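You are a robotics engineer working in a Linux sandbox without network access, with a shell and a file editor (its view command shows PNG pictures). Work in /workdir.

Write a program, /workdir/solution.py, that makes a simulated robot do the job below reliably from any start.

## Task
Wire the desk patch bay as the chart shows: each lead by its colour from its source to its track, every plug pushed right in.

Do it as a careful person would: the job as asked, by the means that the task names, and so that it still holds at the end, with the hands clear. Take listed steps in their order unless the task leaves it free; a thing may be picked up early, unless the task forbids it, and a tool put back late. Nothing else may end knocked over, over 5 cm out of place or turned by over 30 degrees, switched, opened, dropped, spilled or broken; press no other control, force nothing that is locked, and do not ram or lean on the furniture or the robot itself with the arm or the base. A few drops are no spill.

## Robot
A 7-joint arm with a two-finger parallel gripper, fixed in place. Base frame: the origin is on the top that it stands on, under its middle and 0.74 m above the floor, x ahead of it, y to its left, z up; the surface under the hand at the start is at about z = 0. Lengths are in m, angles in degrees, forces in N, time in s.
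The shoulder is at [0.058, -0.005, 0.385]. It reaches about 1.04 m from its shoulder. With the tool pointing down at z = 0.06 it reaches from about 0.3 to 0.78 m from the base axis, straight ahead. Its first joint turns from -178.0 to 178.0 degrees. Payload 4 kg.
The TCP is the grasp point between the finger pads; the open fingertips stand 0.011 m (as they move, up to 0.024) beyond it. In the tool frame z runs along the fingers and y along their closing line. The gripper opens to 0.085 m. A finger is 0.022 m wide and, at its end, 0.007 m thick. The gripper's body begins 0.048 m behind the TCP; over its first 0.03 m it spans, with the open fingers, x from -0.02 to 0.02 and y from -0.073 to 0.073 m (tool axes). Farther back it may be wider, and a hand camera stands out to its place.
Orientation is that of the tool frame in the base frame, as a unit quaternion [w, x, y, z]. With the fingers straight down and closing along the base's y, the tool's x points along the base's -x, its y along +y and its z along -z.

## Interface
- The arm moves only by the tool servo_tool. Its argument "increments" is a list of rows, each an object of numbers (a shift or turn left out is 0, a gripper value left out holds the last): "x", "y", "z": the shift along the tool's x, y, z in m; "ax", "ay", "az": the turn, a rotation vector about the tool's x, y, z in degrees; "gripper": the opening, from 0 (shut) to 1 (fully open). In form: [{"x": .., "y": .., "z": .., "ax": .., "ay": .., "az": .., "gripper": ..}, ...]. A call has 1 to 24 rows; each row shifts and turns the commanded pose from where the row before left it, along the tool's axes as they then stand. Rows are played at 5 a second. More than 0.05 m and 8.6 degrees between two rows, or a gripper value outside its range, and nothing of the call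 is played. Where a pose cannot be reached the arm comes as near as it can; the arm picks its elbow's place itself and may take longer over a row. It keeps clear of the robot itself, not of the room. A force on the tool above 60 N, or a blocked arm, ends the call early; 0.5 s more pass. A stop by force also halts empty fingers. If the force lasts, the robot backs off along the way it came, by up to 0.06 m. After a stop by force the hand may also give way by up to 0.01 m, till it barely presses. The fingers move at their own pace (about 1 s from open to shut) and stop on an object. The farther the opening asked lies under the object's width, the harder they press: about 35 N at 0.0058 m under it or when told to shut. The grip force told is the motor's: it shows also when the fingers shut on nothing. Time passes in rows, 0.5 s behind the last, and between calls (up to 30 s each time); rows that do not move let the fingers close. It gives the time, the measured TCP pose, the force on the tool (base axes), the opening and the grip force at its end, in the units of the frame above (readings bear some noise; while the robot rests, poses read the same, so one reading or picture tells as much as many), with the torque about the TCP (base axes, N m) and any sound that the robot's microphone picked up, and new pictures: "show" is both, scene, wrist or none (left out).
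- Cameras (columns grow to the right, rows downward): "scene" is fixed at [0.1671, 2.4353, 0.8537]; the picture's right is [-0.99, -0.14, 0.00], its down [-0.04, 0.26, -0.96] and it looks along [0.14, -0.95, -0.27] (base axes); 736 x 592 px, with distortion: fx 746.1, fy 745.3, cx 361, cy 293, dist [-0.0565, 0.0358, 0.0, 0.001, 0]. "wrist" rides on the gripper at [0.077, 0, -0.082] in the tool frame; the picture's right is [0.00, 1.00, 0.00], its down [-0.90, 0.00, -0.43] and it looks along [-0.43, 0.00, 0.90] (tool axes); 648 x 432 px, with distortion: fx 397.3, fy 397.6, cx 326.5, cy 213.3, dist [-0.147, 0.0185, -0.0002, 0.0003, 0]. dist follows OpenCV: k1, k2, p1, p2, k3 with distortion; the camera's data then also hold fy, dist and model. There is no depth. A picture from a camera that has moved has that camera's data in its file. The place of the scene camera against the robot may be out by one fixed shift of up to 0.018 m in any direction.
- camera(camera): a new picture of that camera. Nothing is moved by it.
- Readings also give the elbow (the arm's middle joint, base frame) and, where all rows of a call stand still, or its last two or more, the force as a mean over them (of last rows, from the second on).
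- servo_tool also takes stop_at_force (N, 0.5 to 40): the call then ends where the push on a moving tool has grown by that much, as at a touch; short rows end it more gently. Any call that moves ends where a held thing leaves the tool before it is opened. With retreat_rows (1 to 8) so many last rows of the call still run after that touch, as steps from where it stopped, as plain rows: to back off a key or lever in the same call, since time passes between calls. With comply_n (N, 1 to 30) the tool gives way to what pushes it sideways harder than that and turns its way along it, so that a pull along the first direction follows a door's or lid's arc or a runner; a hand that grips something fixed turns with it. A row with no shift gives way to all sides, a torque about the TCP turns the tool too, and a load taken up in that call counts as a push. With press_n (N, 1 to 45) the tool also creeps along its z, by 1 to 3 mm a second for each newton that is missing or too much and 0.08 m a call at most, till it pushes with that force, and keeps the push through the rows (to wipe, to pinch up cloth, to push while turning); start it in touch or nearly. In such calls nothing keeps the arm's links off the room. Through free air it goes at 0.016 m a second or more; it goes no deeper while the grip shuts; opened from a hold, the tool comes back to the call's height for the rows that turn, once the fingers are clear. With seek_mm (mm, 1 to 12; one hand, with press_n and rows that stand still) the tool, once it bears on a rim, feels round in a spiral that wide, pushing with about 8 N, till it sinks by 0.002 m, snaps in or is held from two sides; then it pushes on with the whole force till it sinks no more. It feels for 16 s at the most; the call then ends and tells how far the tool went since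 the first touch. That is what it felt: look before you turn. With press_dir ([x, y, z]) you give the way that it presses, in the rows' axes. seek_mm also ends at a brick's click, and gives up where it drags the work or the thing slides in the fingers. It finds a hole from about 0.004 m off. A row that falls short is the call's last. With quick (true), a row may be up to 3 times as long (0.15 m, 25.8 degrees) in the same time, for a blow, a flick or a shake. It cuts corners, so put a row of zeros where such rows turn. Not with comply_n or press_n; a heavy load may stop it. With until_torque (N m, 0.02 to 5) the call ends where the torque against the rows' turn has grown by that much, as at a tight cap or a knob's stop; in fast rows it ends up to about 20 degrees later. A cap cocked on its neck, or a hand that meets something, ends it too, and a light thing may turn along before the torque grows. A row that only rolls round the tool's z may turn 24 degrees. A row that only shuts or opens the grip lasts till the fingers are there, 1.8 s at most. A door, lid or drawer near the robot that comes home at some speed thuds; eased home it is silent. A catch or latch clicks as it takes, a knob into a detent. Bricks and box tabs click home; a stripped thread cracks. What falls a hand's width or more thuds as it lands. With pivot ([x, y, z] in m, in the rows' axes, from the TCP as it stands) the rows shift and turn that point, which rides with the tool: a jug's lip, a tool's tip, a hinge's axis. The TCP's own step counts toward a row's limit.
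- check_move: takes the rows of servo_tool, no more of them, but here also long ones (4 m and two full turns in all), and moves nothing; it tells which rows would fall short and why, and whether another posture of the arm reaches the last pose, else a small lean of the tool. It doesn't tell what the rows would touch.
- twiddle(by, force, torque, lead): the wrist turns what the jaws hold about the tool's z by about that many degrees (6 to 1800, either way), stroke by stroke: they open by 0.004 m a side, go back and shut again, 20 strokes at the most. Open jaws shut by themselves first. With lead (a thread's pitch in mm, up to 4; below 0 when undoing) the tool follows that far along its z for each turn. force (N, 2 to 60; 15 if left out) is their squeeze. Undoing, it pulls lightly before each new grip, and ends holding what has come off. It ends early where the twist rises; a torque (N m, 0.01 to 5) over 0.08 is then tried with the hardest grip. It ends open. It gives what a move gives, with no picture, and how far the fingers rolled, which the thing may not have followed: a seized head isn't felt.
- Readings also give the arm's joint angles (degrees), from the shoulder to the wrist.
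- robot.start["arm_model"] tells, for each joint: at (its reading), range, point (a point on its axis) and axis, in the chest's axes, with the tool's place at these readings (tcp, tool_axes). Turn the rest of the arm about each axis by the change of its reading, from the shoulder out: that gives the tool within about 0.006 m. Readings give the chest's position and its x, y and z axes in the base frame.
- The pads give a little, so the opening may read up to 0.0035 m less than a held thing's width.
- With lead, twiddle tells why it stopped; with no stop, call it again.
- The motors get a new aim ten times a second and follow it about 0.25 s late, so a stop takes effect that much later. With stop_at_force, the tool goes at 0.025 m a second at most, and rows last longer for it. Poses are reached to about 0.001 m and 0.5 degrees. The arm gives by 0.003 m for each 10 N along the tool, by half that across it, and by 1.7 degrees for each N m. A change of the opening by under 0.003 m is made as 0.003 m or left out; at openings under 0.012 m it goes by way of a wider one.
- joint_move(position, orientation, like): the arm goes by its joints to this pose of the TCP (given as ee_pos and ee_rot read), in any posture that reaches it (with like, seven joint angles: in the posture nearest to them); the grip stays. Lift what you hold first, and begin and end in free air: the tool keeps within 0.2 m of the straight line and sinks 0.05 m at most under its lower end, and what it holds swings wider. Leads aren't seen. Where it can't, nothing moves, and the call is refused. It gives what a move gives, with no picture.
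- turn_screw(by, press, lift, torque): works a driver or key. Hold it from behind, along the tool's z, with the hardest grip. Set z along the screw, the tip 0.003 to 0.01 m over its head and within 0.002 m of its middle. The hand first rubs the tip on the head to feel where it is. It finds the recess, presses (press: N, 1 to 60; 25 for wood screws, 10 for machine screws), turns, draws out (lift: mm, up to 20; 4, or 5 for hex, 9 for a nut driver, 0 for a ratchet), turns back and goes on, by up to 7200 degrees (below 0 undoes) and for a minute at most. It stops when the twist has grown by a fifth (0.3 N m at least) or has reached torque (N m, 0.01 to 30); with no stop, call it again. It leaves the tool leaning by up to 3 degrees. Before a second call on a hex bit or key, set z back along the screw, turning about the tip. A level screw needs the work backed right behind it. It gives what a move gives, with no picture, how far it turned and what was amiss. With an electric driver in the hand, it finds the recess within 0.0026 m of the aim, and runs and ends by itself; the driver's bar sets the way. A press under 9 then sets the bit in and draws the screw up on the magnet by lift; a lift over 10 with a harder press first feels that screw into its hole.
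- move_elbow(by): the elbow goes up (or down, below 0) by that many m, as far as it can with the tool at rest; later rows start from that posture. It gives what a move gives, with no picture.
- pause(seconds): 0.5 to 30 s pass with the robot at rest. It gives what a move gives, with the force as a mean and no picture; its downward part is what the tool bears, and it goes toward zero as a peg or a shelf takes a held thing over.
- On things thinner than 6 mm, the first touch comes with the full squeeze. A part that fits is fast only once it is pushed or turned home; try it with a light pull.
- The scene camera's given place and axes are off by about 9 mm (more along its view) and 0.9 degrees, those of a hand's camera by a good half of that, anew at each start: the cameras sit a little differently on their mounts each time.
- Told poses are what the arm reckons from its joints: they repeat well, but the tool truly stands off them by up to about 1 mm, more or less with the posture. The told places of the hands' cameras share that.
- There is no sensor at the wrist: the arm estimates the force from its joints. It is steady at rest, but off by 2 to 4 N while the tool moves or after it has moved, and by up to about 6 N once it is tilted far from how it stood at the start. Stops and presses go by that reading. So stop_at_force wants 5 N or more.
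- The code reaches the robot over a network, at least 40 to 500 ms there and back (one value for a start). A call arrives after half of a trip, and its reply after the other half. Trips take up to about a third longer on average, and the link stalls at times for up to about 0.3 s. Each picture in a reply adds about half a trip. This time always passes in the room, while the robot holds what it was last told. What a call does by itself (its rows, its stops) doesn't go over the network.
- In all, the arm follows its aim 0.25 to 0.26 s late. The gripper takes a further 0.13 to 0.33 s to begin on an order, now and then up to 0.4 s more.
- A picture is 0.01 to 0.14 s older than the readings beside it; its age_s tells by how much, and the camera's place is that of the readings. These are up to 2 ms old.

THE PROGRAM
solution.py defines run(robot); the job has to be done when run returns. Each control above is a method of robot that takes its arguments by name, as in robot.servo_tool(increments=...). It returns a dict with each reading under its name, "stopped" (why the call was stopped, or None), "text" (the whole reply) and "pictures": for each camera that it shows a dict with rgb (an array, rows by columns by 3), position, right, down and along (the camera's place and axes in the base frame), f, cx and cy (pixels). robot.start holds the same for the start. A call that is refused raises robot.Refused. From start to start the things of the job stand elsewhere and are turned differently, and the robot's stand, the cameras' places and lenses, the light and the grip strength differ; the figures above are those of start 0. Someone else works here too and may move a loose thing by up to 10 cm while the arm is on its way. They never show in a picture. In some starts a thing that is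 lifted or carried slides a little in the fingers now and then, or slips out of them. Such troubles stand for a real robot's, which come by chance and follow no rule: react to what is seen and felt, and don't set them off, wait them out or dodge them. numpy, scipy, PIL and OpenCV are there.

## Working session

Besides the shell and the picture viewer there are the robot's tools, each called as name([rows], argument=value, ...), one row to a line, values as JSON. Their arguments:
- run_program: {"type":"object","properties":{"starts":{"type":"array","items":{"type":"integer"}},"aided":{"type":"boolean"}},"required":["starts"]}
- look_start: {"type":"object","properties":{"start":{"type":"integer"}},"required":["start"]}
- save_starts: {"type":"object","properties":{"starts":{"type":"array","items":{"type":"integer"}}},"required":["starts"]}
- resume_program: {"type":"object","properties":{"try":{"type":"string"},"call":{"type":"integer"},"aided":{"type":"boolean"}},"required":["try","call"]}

Start 0 reads:
time_s: 0.0
ee_pos: [0.4491, 0.0996, 0.3629]
ee_rot: [0.0, 0.0, 1.0, 0.0]
wrist_force: [0.0, 0.0, 0.0]
ft_torque: [0.0, 0.0, 0.0]
finger_gap: 0.0852
grip_force: 0.0
joint angles: [-18.6, 20.9, -45.0, 95.9, 15.6, 69.7, 150.0]
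elbow: [0.1958, -0.053, 0.78]
chest position: [0.0002, 0.0, 0.3849]
chest axes: [[1.0, -0.0002, 0.0], [0.0002, 1.0, 0.0], [0.0, 0.0, 1.0]]
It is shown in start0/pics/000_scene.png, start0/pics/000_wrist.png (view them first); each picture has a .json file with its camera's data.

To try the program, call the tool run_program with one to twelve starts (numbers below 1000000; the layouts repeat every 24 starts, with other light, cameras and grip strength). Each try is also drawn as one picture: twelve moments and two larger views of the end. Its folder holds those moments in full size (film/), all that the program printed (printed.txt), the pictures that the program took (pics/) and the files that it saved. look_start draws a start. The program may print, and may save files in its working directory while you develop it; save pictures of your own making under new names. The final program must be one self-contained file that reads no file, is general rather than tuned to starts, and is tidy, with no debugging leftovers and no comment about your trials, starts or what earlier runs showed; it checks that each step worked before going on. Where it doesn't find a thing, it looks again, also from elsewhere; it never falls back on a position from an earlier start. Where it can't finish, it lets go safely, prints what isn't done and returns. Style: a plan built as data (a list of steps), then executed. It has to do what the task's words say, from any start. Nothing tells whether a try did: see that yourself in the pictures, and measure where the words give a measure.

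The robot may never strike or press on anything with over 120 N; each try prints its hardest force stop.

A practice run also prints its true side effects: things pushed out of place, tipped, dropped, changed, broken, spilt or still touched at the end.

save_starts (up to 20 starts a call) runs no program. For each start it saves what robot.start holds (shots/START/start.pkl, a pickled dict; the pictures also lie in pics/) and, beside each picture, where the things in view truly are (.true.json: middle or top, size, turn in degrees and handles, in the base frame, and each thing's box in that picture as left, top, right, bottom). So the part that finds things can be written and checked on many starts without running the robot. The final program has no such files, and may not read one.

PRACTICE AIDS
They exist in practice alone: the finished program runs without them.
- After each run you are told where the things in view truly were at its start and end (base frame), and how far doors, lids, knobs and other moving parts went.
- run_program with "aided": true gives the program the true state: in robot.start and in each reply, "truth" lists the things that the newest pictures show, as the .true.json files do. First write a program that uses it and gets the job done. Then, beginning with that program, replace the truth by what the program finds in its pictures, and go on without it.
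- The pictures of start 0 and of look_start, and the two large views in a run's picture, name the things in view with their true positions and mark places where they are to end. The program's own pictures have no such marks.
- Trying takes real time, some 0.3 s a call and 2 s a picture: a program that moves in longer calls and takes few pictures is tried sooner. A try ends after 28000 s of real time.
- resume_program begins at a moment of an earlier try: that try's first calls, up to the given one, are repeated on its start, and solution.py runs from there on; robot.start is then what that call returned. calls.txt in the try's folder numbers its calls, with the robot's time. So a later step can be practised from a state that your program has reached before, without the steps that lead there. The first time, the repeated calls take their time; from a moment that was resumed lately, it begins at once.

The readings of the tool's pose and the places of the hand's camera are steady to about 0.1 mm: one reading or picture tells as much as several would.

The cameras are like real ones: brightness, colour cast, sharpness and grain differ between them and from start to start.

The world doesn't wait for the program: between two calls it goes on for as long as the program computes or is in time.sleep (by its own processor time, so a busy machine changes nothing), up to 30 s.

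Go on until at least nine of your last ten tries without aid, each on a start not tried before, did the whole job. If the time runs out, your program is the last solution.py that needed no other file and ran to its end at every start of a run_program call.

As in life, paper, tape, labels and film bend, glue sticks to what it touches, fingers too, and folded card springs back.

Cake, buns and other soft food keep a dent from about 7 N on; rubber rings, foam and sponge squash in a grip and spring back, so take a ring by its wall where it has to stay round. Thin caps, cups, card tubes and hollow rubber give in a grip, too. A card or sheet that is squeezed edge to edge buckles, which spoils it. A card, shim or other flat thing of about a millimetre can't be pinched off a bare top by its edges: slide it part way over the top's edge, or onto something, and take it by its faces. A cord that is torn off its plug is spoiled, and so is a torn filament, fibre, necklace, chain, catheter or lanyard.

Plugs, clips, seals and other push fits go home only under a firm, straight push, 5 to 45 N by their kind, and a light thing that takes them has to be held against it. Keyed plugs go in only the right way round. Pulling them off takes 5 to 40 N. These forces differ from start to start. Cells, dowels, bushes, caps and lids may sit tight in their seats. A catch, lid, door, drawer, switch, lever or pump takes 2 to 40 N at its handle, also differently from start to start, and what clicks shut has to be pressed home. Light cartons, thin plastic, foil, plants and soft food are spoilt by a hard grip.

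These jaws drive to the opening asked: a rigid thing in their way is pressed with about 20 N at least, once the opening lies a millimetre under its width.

```bash
cd /workdir; ls -laR . | head -50; cat start0/pics/*.json; nproc; free -g; python3 -c "import cv2, numpy, scipy; print(cv2.__version__, numpy.__version__, scipy.__version__)"
```

```text
.:
total 16
drwxr-xr-x  4 agent agent 4096 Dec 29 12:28 .
drwxr-xr-x 22 root  root  4096 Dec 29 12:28 ..
drwxr-xr-x  2 agent agent 4096 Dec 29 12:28 pics
drwxr-xr-x  3 agent agent 4096 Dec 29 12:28 start0

./pics:
total 8
drwxr-xr-x 2 agent agent 4096 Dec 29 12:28 .
drwxr-xr-x 4 agent agent 4096 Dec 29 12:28 ..

./start0:
total 12
drwxr-xr-x 3 agent agent 4096 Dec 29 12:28 .
drwxr-xr-x 4 agent agent 4096 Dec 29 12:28 ..
drwxr-xr-x 2 agent agent 4096 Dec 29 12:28 pics

./start0/pics:
total 852
drwxr-xr-x 2 agent agent   4096 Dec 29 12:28 .
drwxr-xr-x 3 agent agent   4096 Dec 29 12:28 ..
-rw-r--r-- 1 agent agent    272 Jan  1  1970 000_scene.json
-rw-r--r-- 1 agent agent 507131 Jan  1  1970 000_scene.png
-rw-r--r-- 1 agent agent    274 Jan  1  1970 000_wrist.json
-rw-r--r-- 1 agent agent 348160 Jan  1  1970 000_wrist.png
{"position": [0.1671, 2.4353, 0.8537], "right": [-0.9897, -0.1434, 0.0], "down": [-0.038, 0.2624, -0.9642], "along": [0.1382, -0.9543, -0.2651], "f": 746.1, "cx": 361.0, "cy": 293.0, "fy": 745.3, "dist": [-0.0565, 0.0358, 0.0, 0.001, 0], "model": "radial", "age_s": 0.042}{"position": [0.371, 0.1003, 0.4444], "right": [0.0005, 1.0, -0.0004], "down": [0.9025, -0.0003, 0.4308], "along": [0.4308, -0.0007, -0.9025], "f": 397.3, "cx": 326.5, "cy": 213.3, "fy": 397.6, "dist": [-0.147, 0.0185, -0.0002, 0.0003, 0], "model": "radial", "age_s": 0.042}2
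               total        used        free      shared  buff/cache   available
Mem:               3           0           3           0           0           3
Swap:              0           0           0
4.12.0 2.3.5 1.16.1
```

View /workdir/start0/pics/000_scene.png

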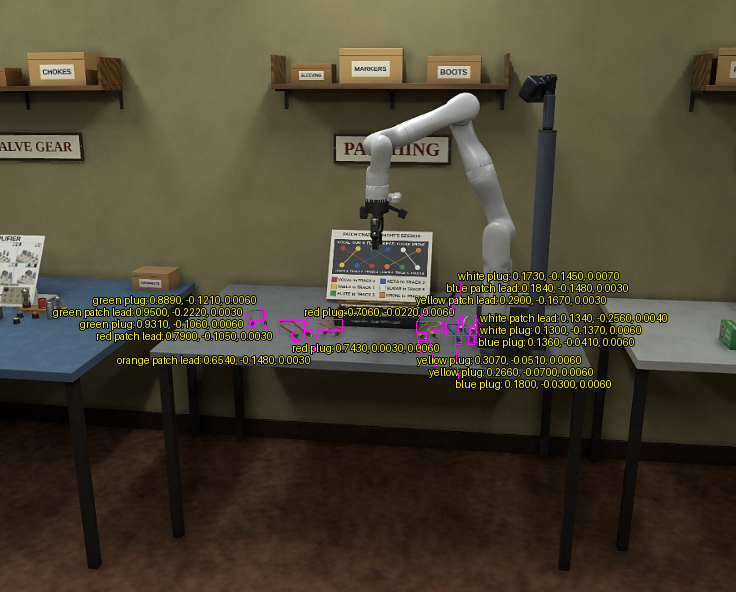

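View /workdir/start0/pics/000_wrist.png

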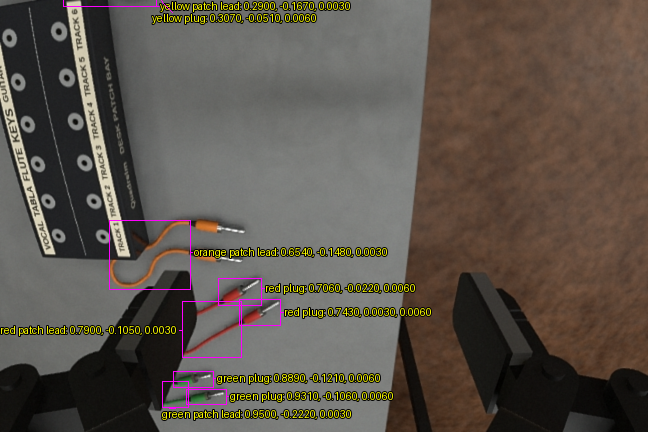

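save_starts(starts=[0,1,2,3,4,5,6,7,8,9,10,11])

```text
shots/0: start.pkl, pics/000_scene.true.json, pics/000_wrist.true.json
shots/1: start.pkl, pics/000_scene.true.json, pics/000_wrist.true.json
shots/2: start.pkl, pics/000_scene.true.json, pics/000_wrist.true.json
shots/3: start.pkl, pics/000_scene.true.json, pics/000_wrist.true.json
shots/4: start.pkl, pics/000_scene.true.json, pics/000_wrist.true.json
shots/5: start.pkl, pics/000_scene.true.json, pics/000_wrist.true.json
shots/6: start.pkl, pics/000_scene.true.json, pics/000_wrist.true.json
shots/7: start.pkl, pics/000_scene.true.json, pics/000_wrist.true.json
shots/8: start.pkl, pics/000_scene.true.json, pics/000_wrist.true.json
shots/9: start.pkl, pics/000_scene.true.json, pics/000_wrist.true.json
shots/10: start.pkl, pics/000_scene.true.json, pics/000_wrist.true.json
shots/11: start.pkl, pics/000_scene.true.json, pics/000_wrist.true.json
```

look_start(start=1)

```text
time_s: 0.0
ee_pos: [0.2525, -0.3669, 0.3053]
ee_rot: [0.0, 0.0, 1.0, 0.0]
wrist_force: [0.0, 0.0, 0.0]
ft_torque: [0.0, 0.0, 0.0]
finger_gap: 0.0851
grip_force: 0.0
joint angles: [-58.7, 20.2, 5.1, 101.4, -2.0, 58.5, -115.5]
elbow: [0.131, -0.128, 0.779]
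chest position: [0.0002, 0.0001, 0.3848]
chest axes: [[1.0, -0.0002, 0.0], [0.0002, 1.0, 0.0], [0.0, 0.0, 1.0]]
pictures: runs/002_start1/pics/000_scene.png, runs/002_start1/pics/000_wrist.png
```

save_starts(starts=[12,13,14,15,16,17,18,19,20,21,22,23])

```text
shots/12: start.pkl, pics/000_scene.true.json, pics/000_wrist.true.json
shots/13: start.pkl, pics/000_scene.true.json, pics/000_wrist.true.json
shots/14: start.pkl, pics/000_scene.true.json, pics/000_wrist.true.json
shots/15: start.pkl, pics/000_scene.true.json, pics/000_wrist.true.json
shots/16: start.pkl, pics/000_scene.true.json, pics/000_wrist.true.json
shots/17: start.pkl, pics/000_scene.true.json, pics/000_wrist.true.json
shots/18: start.pkl, pics/000_scene.true.json, pics/000_wrist.true.json
shots/19: start.pkl, pics/000_scene.true.json, pics/000_wrist.true.json
shots/20: start.pkl, pics/000_scene.true.json, pics/000_wrist.true.json
shots/21: start.pkl, pics/000_scene.true.json, pics/000_wrist.true.json
shots/22: start.pkl, pics/000_scene.true.json, pics/000_wrist.true.json
shots/23: start.pkl, pics/000_scene.true.json, pics/000_wrist.true.json
```

```bash
cd /workdir; ls -R shots/0; cat shots/0/pics/000_scene.true.json; echo; cat shots/0/pics/000_wrist.true.json; python3 -c "
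import pickle
s=pickle.load(open('shots/0/start.pkl','rb'))
for k,v in s.items():
    if k=='pictures':
        for c,p in v.items(): print(c,{a:(b if a!='rgb' else b.shape) for a,b in p.items()})
    else: print(k,v)
"
```

```text
shots/0:
pics
start.pkl

shots/0/pics:
000_scene.json
000_scene.png
000_scene.true.json
000_wrist.json
000_wrist.png
000_wrist.true.json
{"time_s": 0.0, "things": [{"name": "red patch lead", "centre": [0.79, -0.105, 0.003], "corners": [[0.84, -0.149, 0.003], [0.763, -0.025, 0.006], [0.726, -0.05, 0.006], [0.806, -0.171, 0.003]], "top_z": 0.006, "box": [279, 320, 304, 333]}, {"name": "red plug", "centre": [0.743, 0.003, 0.006], "size": [0.013, 0.013, 0.073], "yaw": -146.0, "tilt": 90, "foot_top_z": [0.0, 0.013], "box": [292, 331, 301, 340]}, {"name": "red plug", "centre": [0.706, -0.022, 0.006], "size": [0.013, 0.013, 0.073], "yaw": -146.0, "tilt": 90, "foot_top_z": [0.0, 0.013], "box": [304, 330, 313, 337]}, {"name": "yellow patch lead", "centre": [0.29, -0.167, 0.003], "corners": [[0.322, -0.082, 0.006], [0.281, -0.101, 0.006], [0.251, -0.224, 0.003], [0.285, -0.227, 0.003]], "top_z": 0.006, "box": [416, 321, 442, 333]}, {"name": "yellow plug", "centre": [0.307, -0.051, 0.006], "size": [0.013, 0.013, 0.073], "yaw": -154.0, "tilt": 90, "foot_top_z": [0.0, 0.013], "box": [417, 332, 426, 340]}, {"name": "yellow plug", "centre": [0.266, -0.07, 0.006], "size": [0.013, 0.013, 0.073], "yaw": -154.0, "tilt": 90, "foot_top_z": [0.0, 0.013], "box": [429, 330, 439, 339]}, {"name": "green patch lead", "centre": [0.95, -0.222, 0.003], "corners": [[0.989, -0.278, 0.003], [0.943, -0.138, 0.006], [0.901, -0.154, 0.006], [0.951, -0.288, 0.003]], "top_z": 0.006, "box": [249, 309, 264, 320]}, {"name": "green plug", "centre": [0.931, -0.106, 0.006], "size": [0.013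, 0.013, 0.073], "yaw": -160.0, "tilt": 90, "foot_top_z": [0.0, 0.013], "box": [250, 320, 254, 327]}, {"name": "green plug", "centre": [0.889, -0.121, 0.006], "size": [0.013, 0.013, 0.073], "yaw": -160.0, "tilt": 90, "foot_top_z": [0.0, 0.013], "box": [263, 319, 267, 326]}, {"name": "blue patch lead", "centre": [0.184, -0.148, 0.003], "corners": [[0.221, -0.204, 0.003], [0.188, -0.064, 0.006], [0.144, -0.074, 0.006], [0.184, -0.213, 0.003]], "top_z": 0.006, "box": [446, 323, 469, 335]}, {"name": "blue plug", "centre": [0.18, -0.03, 0.006], "size": [0.013, 0.013, 0.073], "yaw": -167.0, "tilt": 90, "foot_top_z": [0.0, 0.013], "box": [455, 335, 461, 344]}, {"name": "blue plug", "centre": [0.136, -0.041, 0.006], "size": [0.013, 0.013, 0.073], "yaw": -167.0, "tilt": 90, "foot_top_z": [0.0, 0.013], "box": [468, 335, 474, 344]}, {"name": "white patch lead", "centre": [0.134, -0.256, 0.004], "corners": [[0.168, -0.179, 0.008], [0.125, -0.171, 0.006], [0.104, -0.313, 0.003], [0.142, -0.323, 0.003]], "top_z": 0.008, "box": [462, 315, 476, 327]}, {"name": "white plug", "centre": [0.173, -0.145, 0.007], "size": [0.013, 0.013, 0.073], "yaw": 171.0, "tilt": 88, "foot_top_z": [-0.001, 0.015], "box": [458, 325, 463, 333]}, {"name": "white plug", "centre": [0.13, -0.137, 0.006], "size": [0.013, 0.013, 0.073], "yaw": 171.0, "tilt": 90, "foot_top_z": [0.0, 0.013], "box": [470, 326, 476, 335]}, {"name": "orange patch lead", "centre": [0.654, -0.148, 0.003], "corners": [[0.704, -0.196, 0.003], [0.644, -0.082, 0.006], [0.6, -0.075, 0.007], [0.672, -0.207, 0.003]], "top_z": 0.007, "box": [317, 319, 342, 330]}]}
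{"time_s": 0.0, "things": [{"name": "red patch lead", "centre": [0.79, -0.105, 0.003], "corners": [[0.84, -0.149, 0.003], [0.763, -0.025, 0.006], [0.726, -0.05, 0.006], [0.806, -0.171, 0.003]], "top_z": 0.006, "box": [182, 301, 241, 357]}, {"name": "red plug", "centre": [0.743, 0.003, 0.006], "size": [0.013, 0.013, 0.073], "yaw": -146.0, "tilt": 90, "foot_top_z": [0.0, 0.013], "box": [239, 299, 280, 325]}, {"name": "red plug", "centre": [0.706, -0.022, 0.006], "size": [0.013, 0.013, 0.073], "yaw": -146.0, "tilt": 90, "foot_top_z": [0.0, 0.013], "box": [218, 278, 261, 305]}, {"name": "yellow patch lead", "centre": [0.29, -0.167, 0.003], "corners": [[0.322, -0.082, 0.006], [0.281, -0.101, 0.006], [0.251, -0.224, 0.003], [0.285, -0.227, 0.003]], "top_z": 0.006, "box": [63, -29, 156, 6]}, {"name": "yellow plug", "centre": [0.307, -0.051, 0.006], "size": [0.013, 0.013, 0.073], "yaw": -154.0, "tilt": 90, "foot_top_z": [0.0, 0.013], "box": [152, -32, 192, -9]}, {"name": "yellow plug", "centre": [0.266, -0.07, 0.006], "size": [0.013, 0.013, 0.073], "yaw": -154.0, "tilt": 90, "foot_top_z": [0.0, 0.013]}, {"name": "green patch lead", "centre": [0.95, -0.222, 0.003], "corners": [[0.989, -0.278, 0.003], [0.943, -0.138, 0.006], [0.901, -0.154, 0.006], [0.951, -0.288, 0.003]], "top_z": 0.006, "box": [162, 381, 188, 407]}, {"name": "green plug", "centre": [0.931, -0.106, 0.006], "size": [0.013, 0.013, 0.073], "yaw": -160.0, "tilt": 90, "foot_top_z": [0.0, 0.013], "box": [186, 389, 226, 404]}, {"name": "green plug", "centre": [0.889, -0.121, 0.006], "size": [0.013, 0.013, 0.073], "yaw": -160.0, "tilt": 90, "foot_top_z": [0.0, 0.013], "box": [173, 371, 213, 387]}, {"name": "blue patch lead", "centre": [0.184, -0.148, 0.003], "corners": [[0.221, -0.204, 0.003], [0.188, -0.064, 0.006], [0.144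, -0.074, 0.006], [0.184, -0.213, 0.003]], "top_z": 0.006}, {"name": "blue plug", "centre": [0.18, -0.03, 0.006], "size": [0.013, 0.013, 0.073], "yaw": -167.0, "tilt": 90, "foot_top_z": [0.0, 0.013]}, {"name": "blue plug", "centre": [0.136, -0.041, 0.006], "size": [0.013, 0.013, 0.073], "yaw": -167.0, "tilt": 90, "foot_top_z": [0.0, 0.013]}, {"name": "white patch lead", "centre": [0.134, -0.256, 0.004], "corners": [[0.168, -0.179, 0.008], [0.125, -0.171, 0.006], [0.104, -0.313, 0.003], [0.142, -0.323, 0.003]], "top_z": 0.008}, {"name": "white plug", "centre": [0.173, -0.145, 0.007], "size": [0.013, 0.013, 0.073], "yaw": 171.0, "tilt": 88, "foot_top_z": [-0.001, 0.015]}, {"name": "white plug", "centre": [0.13, -0.137, 0.006], "size": [0.013, 0.013, 0.073], "yaw": 171.0, "tilt": 90, "foot_top_z": [0.0, 0.013]}, {"name": "orange patch lead", "centre": [0.654, -0.148, 0.003], "corners": [[0.704, -0.196, 0.003], [0.644, -0.082, 0.006], [0.6, -0.075, 0.007], [0.672, -0.207, 0.003]], "top_z": 0.007, "box": [109, 220, 190, 289]}]}stopped None
text time_s: 0.0
ee_pos: [0.4491, 0.0996, 0.3629]
ee_rot: [0.0, 0.0, 1.0, 0.0]
wrist_force: [0.0, 0.0, 0.0]
ft_torque: [0.0, 0.0, 0.0]
finger_gap: 0.0852
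grip_force: 0.0
joint angles: [-18.6, 20.9, -45.0, 95.9, 15.6, 69.7, 150.0]
elbow: [0.1958, -0.053, 0.78]
chest position: [0.0002, 0.0, 0.3849]
chest axes: [[1.0, -0.0002, 0.0], [0.0002, 1.0, 0.0], [0.0, 0.0, 1.0]]
time_s 0.0
ee_pos [0.4491, 0.0996, 0.3629]
ee_rot [0.0, 0.0, 1.0, 0.0]
wrist_force [0.0, 0.0, 0.0]
ft_torque [0.0, 0.0, 0.0]
finger_gap 0.0852
grip_force 0.0
joint angles [-18.6, 20.9, -45.0, 95.9, 15.6, 69.7, 150.0]
elbow [0.1958, -0.053, 0.78]
chest position [0.0002, 0.0, 0.3849]
chest axes [[1.0, -0.0002, 0.0], [0.0002, 1.0, 0.0], [0.0, 0.0, 1.0]]
scene {'position': array([0.1671, 2.4353, 0.8537]), 'right': array([-0.9897, -0.1434,  0.    ]), 'down': array([-0.038 ,  0.2624, -0.9642]), 'along': array([ 0.1382, -0.9543, -0.2651]), 'f': 746.1, 'cx': 361.0, 'cy': 293.0, 'fy': 745.3, 'dist': array([-0.0565,  0.0358,  0.    ,  0.001 ,  0.    ]), 'model': 'radial', 'age_s': 0.042, 'rgb': (592, 736, 3)}
wrist {'position': array([0.371 , 0.1003, 0.4444]), 'right': array([ 5.e-04,  1.e+00, -4.e-04]), 'down': array([ 9.025e-01, -3.000e-04,  4.308e-01]), 'along': array([ 4.308e-01, -7.000e-04, -9.025e-01]), 'f': 397.3, 'cx': 326.5, 'cy': 213.3, 'fy': 397.6, 'dist': array([-0.147 ,  0.0185, -0.0002,  0.0003,  0.    ]), 'model': 'radial', 'age_s': 0.042, 'rgb': (432, 648, 3)}
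arm_model {'at': [-18.62, 20.9, -45.01, 95.86, 15.62, 69.71, 150.0], 'range': [[-175.0, 175.0], [-126.0, 126.0], [-175.0, 175.0], [2.0, 145.0], [-175.0, 175.0], [-117.0, 117.0], [-175.0, 175.0]], 'point': [[0.06, 0.0, -0.1283], [0.0583, -0.0051, 0.0], [0.1274, -0.0351, 0.1966], [0.196, -0.0534, 0.3947], [0.3628, 0.0499, 0.3241], [0.4488, 0.0997, 0.2874], [0.4488, 0.0998, 0.12]], 'axis': [[0.0, 0.0, 1.0], [0.3192, 0.9477, 0.0], [-0.3381, 0.1139, -0.9342], [-0.4005, 0.8809, 0.2523], [-0.8126, -0.4687, 0.3463], [-0.4997, 0.8662, -0.0002], [-0.0005, 0.0, 1.0]], 'slides': [False, False, False, False, False, False, False], 'tcp': [0.4489, 0.0998, -0.0221], 'tool_axes': [[-1.0, 0.0003, -0.0005], [0.0003, 1.0, 0.0], [0.0005, 0.0, -1.0]]}
```

View /workdir/runs/002_start1/pics/000_scene.png

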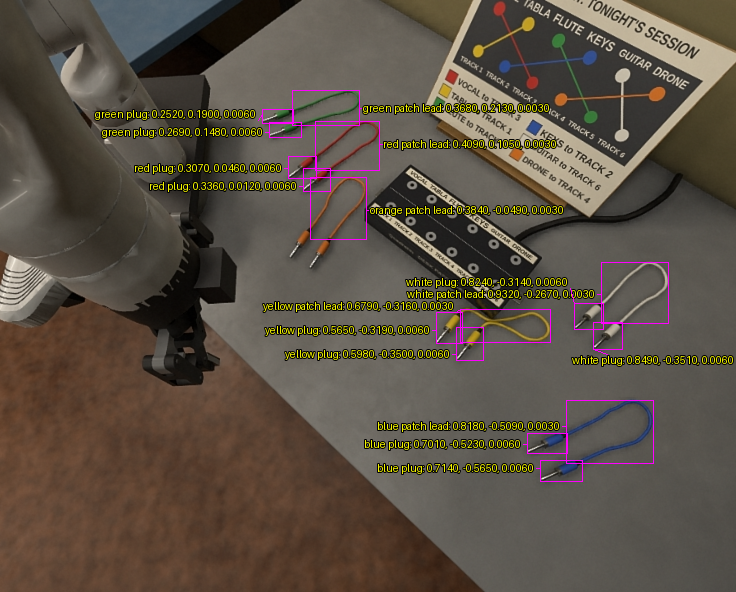

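View /workdir/runs/002_start1/pics/000_wrist.png

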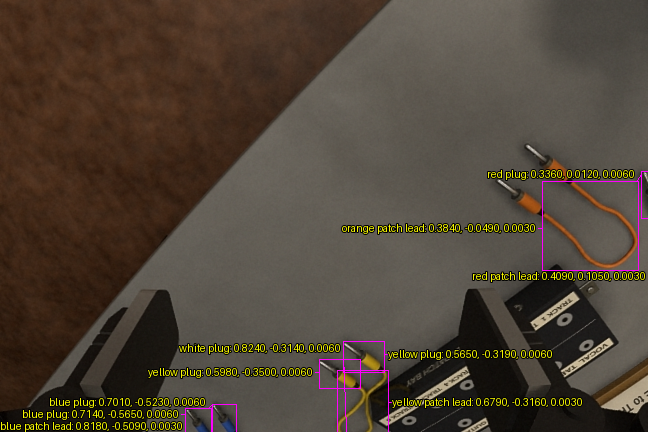

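```bash
cd /workdir; mkdir -p v; cat > mont.py <<'E'
import cv2,sys,numpy as np
def mont(ims,cols,w=None):
    ims=[cv2.imread(i) if isinstance(i,str) else i for i in ims]
    if w: ims=[cv2.resize(i,(w,int(i.shape[0]*w/i.shape[1])),interpolation=cv2.INTER_AREA) for i in ims]
    H=max(i.shape[0] for i in ims);W=max(i.shape[1] for i in ims)
    rows=(len(ims)+cols-1)//cols
    o=np.zeros((rows*H,cols*W,3),np.uint8)
    for k,i in enumerate(ims):
        r,c=divmod(k,cols);o[r*H:r*H+i.shape[0],c*W:c*W+i.shape[1]]=i
    return o
if __name__=='__main__':
    cv2.imwrite(sys.argv[1],mont(sys.argv[4:],int(sys.argv[2]),int(sys.argv[3]) or None))
E
python3 mont.py v/s0.png 4 500 $(for i in $(seq 0 11); do echo shots/$i/pics/000_scene.png; done)
python3 mont.py v/s1.png 4 500 $(for i in $(seq 12 23); do echo shots/$i/pics/000_scene.png; done)
python3 - <<'E'
import pickle,json,numpy as np
for i in range(24):
    s=pickle.load(open(f'shots/{i}/start.pkl','rb'))
    sc=s['pictures']['scene'];w=s['pictures']['wrist']
    print(i,s['ee_pos'],s['ee_rot'],s['joint angles'],s['chest position'],'sc',sc['position'],sc['f'],sc['rgb'].shape,'w',w['f'],w['rgb'].shape,np.round(w['position']-s['ee_pos'],3),w['along'],w['dist'])
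E
```

```text
0 [0.4491, 0.0996, 0.3629] [0.0, 0.0, 1.0, 0.0] [-18.6, 20.9, -45.0, 95.9, 15.6, 69.7, 150.0] [0.0002, 0.0, 0.3849] sc [0.1671 2.4353 0.8537] 746.1 (592, 736, 3) w 397.3 (432, 648, 3) [-0.078  0.001  0.082] [ 4.308e-01 -7.000e-04 -9.025e-01] [-0.147   0.0185 -0.0002  0.0003  0.    ]
1 [0.2525, -0.3669, 0.3053] [0.0, 0.0, 1.0, 0.0] [-58.7, 20.2, 5.1, 101.4, -2.0, 58.5, -115.5] [0.0002, 0.0001, 0.3848] sc [ 0.4007 -0.4895  0.689 ] 392.3 (592, 736, 3) w 397.3 (432, 648, 3) [-0.077  0.001  0.082] [ 4.310e-01  8.000e-04 -9.023e-01] [-0.147   0.0185 -0.0002  0.0003  0.    ]
2 [0.5042, -0.2019, 0.3169] [-0.001, 0.0, 1.0, 0.0] [-1.0, 31.5, 37.8, 86.5, -20.0, 68.9, -138.0] [0.0001, -0.0, 0.3848] sc [ 0.0593 -0.627   0.6998] 326.0 (592, 736, 3) w 397.3 (432, 648, 3) [-0.076 -0.001  0.082] [ 0.4304  0.0018 -0.9026] [-0.147   0.0185 -0.0002  0.0003  0.    ]
3 [0.5241, -0.1132, 0.3284] [0.0, 0.001, 1.0, 0.0] [17.8, 32.8, 51.6, 87.7, -26.5, 72.4, -142.6] [-0.0, -0.0, 0.3849] sc [-0.4891 -1.8855  1.3877] 746.1 (592, 736, 3) w 397.3 (432, 648, 3) [-0.077 -0.001  0.082] [ 0.4296 -0.0012 -0.903 ] [-0.147   0.0185 -0.0002  0.0003  0.    ]
4 [0.2451, 0.3657, 0.2797] [0.0, 0.0, 1.0, 0.0] [56.2, 22.3, -9.1, 104.2, 4.3, 53.8, 112.8] [0.0001, -0.0, 0.3848] sc [-1.5553  1.7099  1.4498] 746.1 (592, 736, 3) w 397.3 (432, 648, 3) [-0.077 -0.001  0.082] [ 4.309e-01  9.000e-04 -9.024e-01] [-0.147   0.0185 -0.0002  0.0003  0.    ]
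5 [0.3403, 0.2461, 0.3574] [0.0, 0.0, 1.0, 0.0] [28.8, 12.7, -14.9, 102.0, 3.5, 65.8, 135.2] [-0.0001, -0.0001, 0.3849] sc [-1.6844  2.2456  1.4704] 746.1 (592, 736, 3) w 397.3 (432, 648, 3) [-0.076 -0.     0.082] [ 4.277e-01  5.000e-04 -9.039e-01] [-0.147   0.0185 -0.0002  0.0003  0.    ]
6 [0.4899, -0.2356, 0.3625] [0.0, 0.0, 1.0, 0.0] [-11.5, 27.8, 27.8, 80.6, -13.0, 74.8, -140.0] [-0.0001, 0.0001, 0.3848] sc [-0.1538  1.0339  1.2341] 746.1 (592, 736, 3) w 397.3 (432, 648, 3) [-0.077 -0.001  0.082] [ 4.303e-01 -1.000e-04 -9.027e-01] [-0.147   0.0185 -0.0002  0.0003  0.    ]
7 [0.5686, -0.0082, 0.2854] [0.0, 0.0, 1.0, 0.0] [-35.6, 53.1, -72.2, 82.6, 50.6, 80.4, 142.3] [0.0001, -0.0, 0.3848] sc [-1.2415  0.9711  1.2034] 746.1 (592, 736, 3) w 397.3 (432, 648, 3) [-0.077  0.001  0.082] [ 4.302e-01 -1.000e-04 -9.027e-01] [-0.147   0.0185 -0.0002  0.0003  0.    ]
8 [0.4628, -0.2847, 0.339] [0.001, 0.0, 1.0, 0.001] [-22.3, 28.5, 21.1, 82.6, -10.6, 70.7, -135.5] [-0.0, 0.0, 0.3848] sc [-1.8813  2.638   1.2398] 746.1 (592, 736, 3) w 397.3 (432, 648, 3) [-0.078 -0.001  0.082] [ 0.4322  0.0021 -0.9017] [-0.147   0.0185 -0.0002  0.0003  0.    ]
9 [0.421, 0.3434, 0.308] [0.0, 0.0, 1.0, 0.0] [36.5, 31.0, -11.1, 83.9, 6.2, 65.7, 131.4] [-0.0, -0.0001, 0.3848] sc [ 0.5599 -0.9183  1.5316] 746.1 (592, 736, 3) w 397.3 (432, 648, 3) [-0.077 -0.001  0.082] [ 0.4303  0.0011 -0.9027] [-0.147   0.0185 -0.0002  0.0003  0.    ]
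10 [0.262, 0.367, 0.3414] [0.0, 0.0, 1.0, 0.0] [57.4, 18.7, -4.7, 96.3, 1.7, 65.0, 117.4] [-0.0, 0.0001, 0.3849] sc [ 1.1801 -1.1955  1.0427] 746.1 (592, 736, 3) w 397.3 (432, 648, 3) [-0.076  0.001  0.081] [ 4.310e-01  5.000e-04 -9.023e-01] [-0.147   0.0185 -0.0002  0.0003  0.    ]
11 [0.4508, 0.0918, 0.3628] [0.001, 0.0, 1.0, 0.0] [-20.1, 21.0, -45.5, 95.9, 15.9, 69.7, 150.9] [-0.0, -0.0001, 0.3848] sc [0.2282 0.6351 0.6923] 312.6 (592, 736, 3) w 397.3 (432, 648, 3) [-0.076 -0.001  0.082] [ 0.4307  0.     -0.9025] [-0.147   0.0185 -0.0002  0.0003  0.    ]
12 [0.4937, 0.2274, 0.3012] [0.0, -0.001, 1.0, 0.001] [8.9, 33.2, -30.2, 85.9, 17.5, 65.7, 137.8] [-0.0, 0.0001, 0.3849] sc [0.3922 0.6459 0.5285] 272.9 (592, 736, 3) w 397.3 (432, 648, 3) [-0.077 -0.001  0.082] [ 4.294e-01  8.000e-04 -9.031e-01] [-0.147   0.0185 -0.0002  0.0003  0.    ]
13 [0.4954, 0.2072, 0.307] [0.0, 0.001, 1.0, 0.0] [3.5, 33.0, -35.3, 86.9, 20.1, 66.5, 137.4] [0.0002, 0.0001, 0.3849] sc [0.069  0.493  0.5348] 309.8 (592, 736, 3) w 397.3 (432, 648, 3) [-0.077  0.     0.079] [ 4.299e-01  2.000e-04 -9.029e-01] [-0.147   0.0185 -0.0002  0.0003  0.    ]
14 [0.278, 0.3806, 0.2531] [0.0, 0.0, 1.0, 0.001] [54.6, 27.7, -7.7, 101.2, 4.5, 51.4, 115.8] [0.0001, 0.0001, 0.3848] sc [ 0.2307 -0.4844  0.6937] 312.2 (592, 736, 3) w 397.3 (432, 648, 3) [-0.078 -0.001  0.082] [ 0.4302  0.     -0.9027] [-0.147   0.0185 -0.0002  0.0003  0.    ]
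15 [0.1748, 0.5263, 0.2672] [0.0, 0.0, 1.0, 0.001] [80.4, 37.6, 5.0, 79.1, -3.4, 63.3, 105.1] [-0.0001, -0.0001, 0.3849] sc [0.3918 0.6458 0.6885] 295.9 (592, 736, 3) w 397.3 (432, 648, 3) [-0.076 -0.     0.082] [ 4.304e-01  3.000e-04 -9.027e-01] [-0.147   0.0185 -0.0002  0.0003  0.    ]
16 [0.4357, 0.2911, 0.2698] [-0.001, -0.002, 1.0, 0.0] [29.1, 31.0, -13.1, 92.2, 7.9, 57.8, 135.6] [-0.0002, 0.0, 0.3848] sc [0.0648 0.6302 0.6996] 318.8 (592, 736, 3) w 397.3 (432, 648, 3) [-0.076  0.001  0.082] [ 4.300e-01  4.000e-04 -9.029e-01] [-0.147   0.0185 -0.0002  0.0003  0.    ]
17 [0.3702, -0.2291, 0.3116] [0.001, -0.001, 1.0, 0.001] [-21.2, 16.7, 20.0, 106.3, -6.8, 58.2, -136.0] [0.0, -0.0001, 0.3849] sc [-1.6038  1.7141  1.5355] 746.1 (592, 736, 3) w 397.3 (432, 648, 3) [-0.078 -0.001  0.081] [ 0.4326  0.0016 -0.9016] [-0.147   0.0185 -0.0002  0.0003  0.    ]
18 [0.4533, 0.0386, 0.3559] [0.0, 0.0, 1.0, 0.0] [-35.4, 24.6, -58.0, 97.5, 22.0, 70.2, 152.1] [-0.0001, -0.0001, 0.3848] sc [ 0.0298 -1.5938  1.1249] 746.1 (592, 736, 3) w 397.3 (432, 648, 3) [-0.077  0.001  0.082] [ 4.316e-01  7.000e-04 -9.020e-01] [-0.147   0.0185 -0.0002  0.0003  0.    ]
19 [-0.0267, 0.5252, 0.2678] [0.0, 0.0, 1.0, 0.001] [97.5, 37.0, -3.1, 80.3, 2.1, 62.7, 79.2] [0.0001, -0.0001, 0.3847] sc [0.3935 0.4949 0.6883] 347.4 (592, 736, 3) w 397.3 (432, 648, 3) [-0.076  0.     0.082] [ 0.4304  0.0017 -0.9026] [-0.147   0.0185 -0.0002  0.0003  0.    ]
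20 [0.5097, 0.1542, 0.2669] [0.0, 0.0, 1.0, 0.0] [-6.6, 36.9, -41.1, 91.8, 26.7, 61.5, 138.2] [-0.0001, -0.0002, 0.3848] sc [ 0.5157 -0.9746  1.4299] 746.1 (592, 736, 3) w 397.3 (432, 648, 3) [-0.076 -0.     0.082] [ 4.304e-01 -5.000e-04 -9.027e-01] [-0.147   0.0185 -0.0002  0.0003  0.    ]
21 [0.4458, 0.2991, 0.3625] [0.0, 0.0, 1.0, 0.0] [29.8, 27.1, -12.6, 79.9, 5.9, 73.6, 137.3] [-0.0, -0.0001, 0.3847] sc [0.403  0.4982 0.6874] 312.3 (592, 736, 3) w 397.3 (432, 648, 3) [-0.078  0.001  0.082] [ 4.300e-01  8.000e-04 -9.028e-01] [-0.147   0.0185 -0.0002  0.0003  0.    ]
22 [0.4093, -0.3573, 0.286] [0.001, 0.001, 1.0, 0.0] [-43.0, 31.7, 4.6, 86.3, -2.8, 62.0, -132.0] [0.0001, 0.0001, 0.3848] sc [-0.1793  0.8893  1.1722] 746.1 (592, 736, 3) w 397.3 (432, 648, 3) [-0.078  0.001  0.081] [ 0.4317 -0.0016 -0.902 ] [-0.147   0.0185 -0.0002  0.0003  0.    ]
23 [0.5796, -0.0655, 0.2699] [0.0, -0.001, 1.0, 0.0] [18.7, 41.4, 46.5, 83.4, -31.0, 68.6, -148.0] [-0.0001, -0.0001, 0.3848] sc [-1.5072  1.9207  1.5763] 746.1 (592, 736, 3) w 397.3 (432, 648, 3) [-0.077 -0.001  0.082] [ 0.431   0.0014 -0.9023] [-0.147   0.0185 -0.0002  0.0003  0.    ]
```

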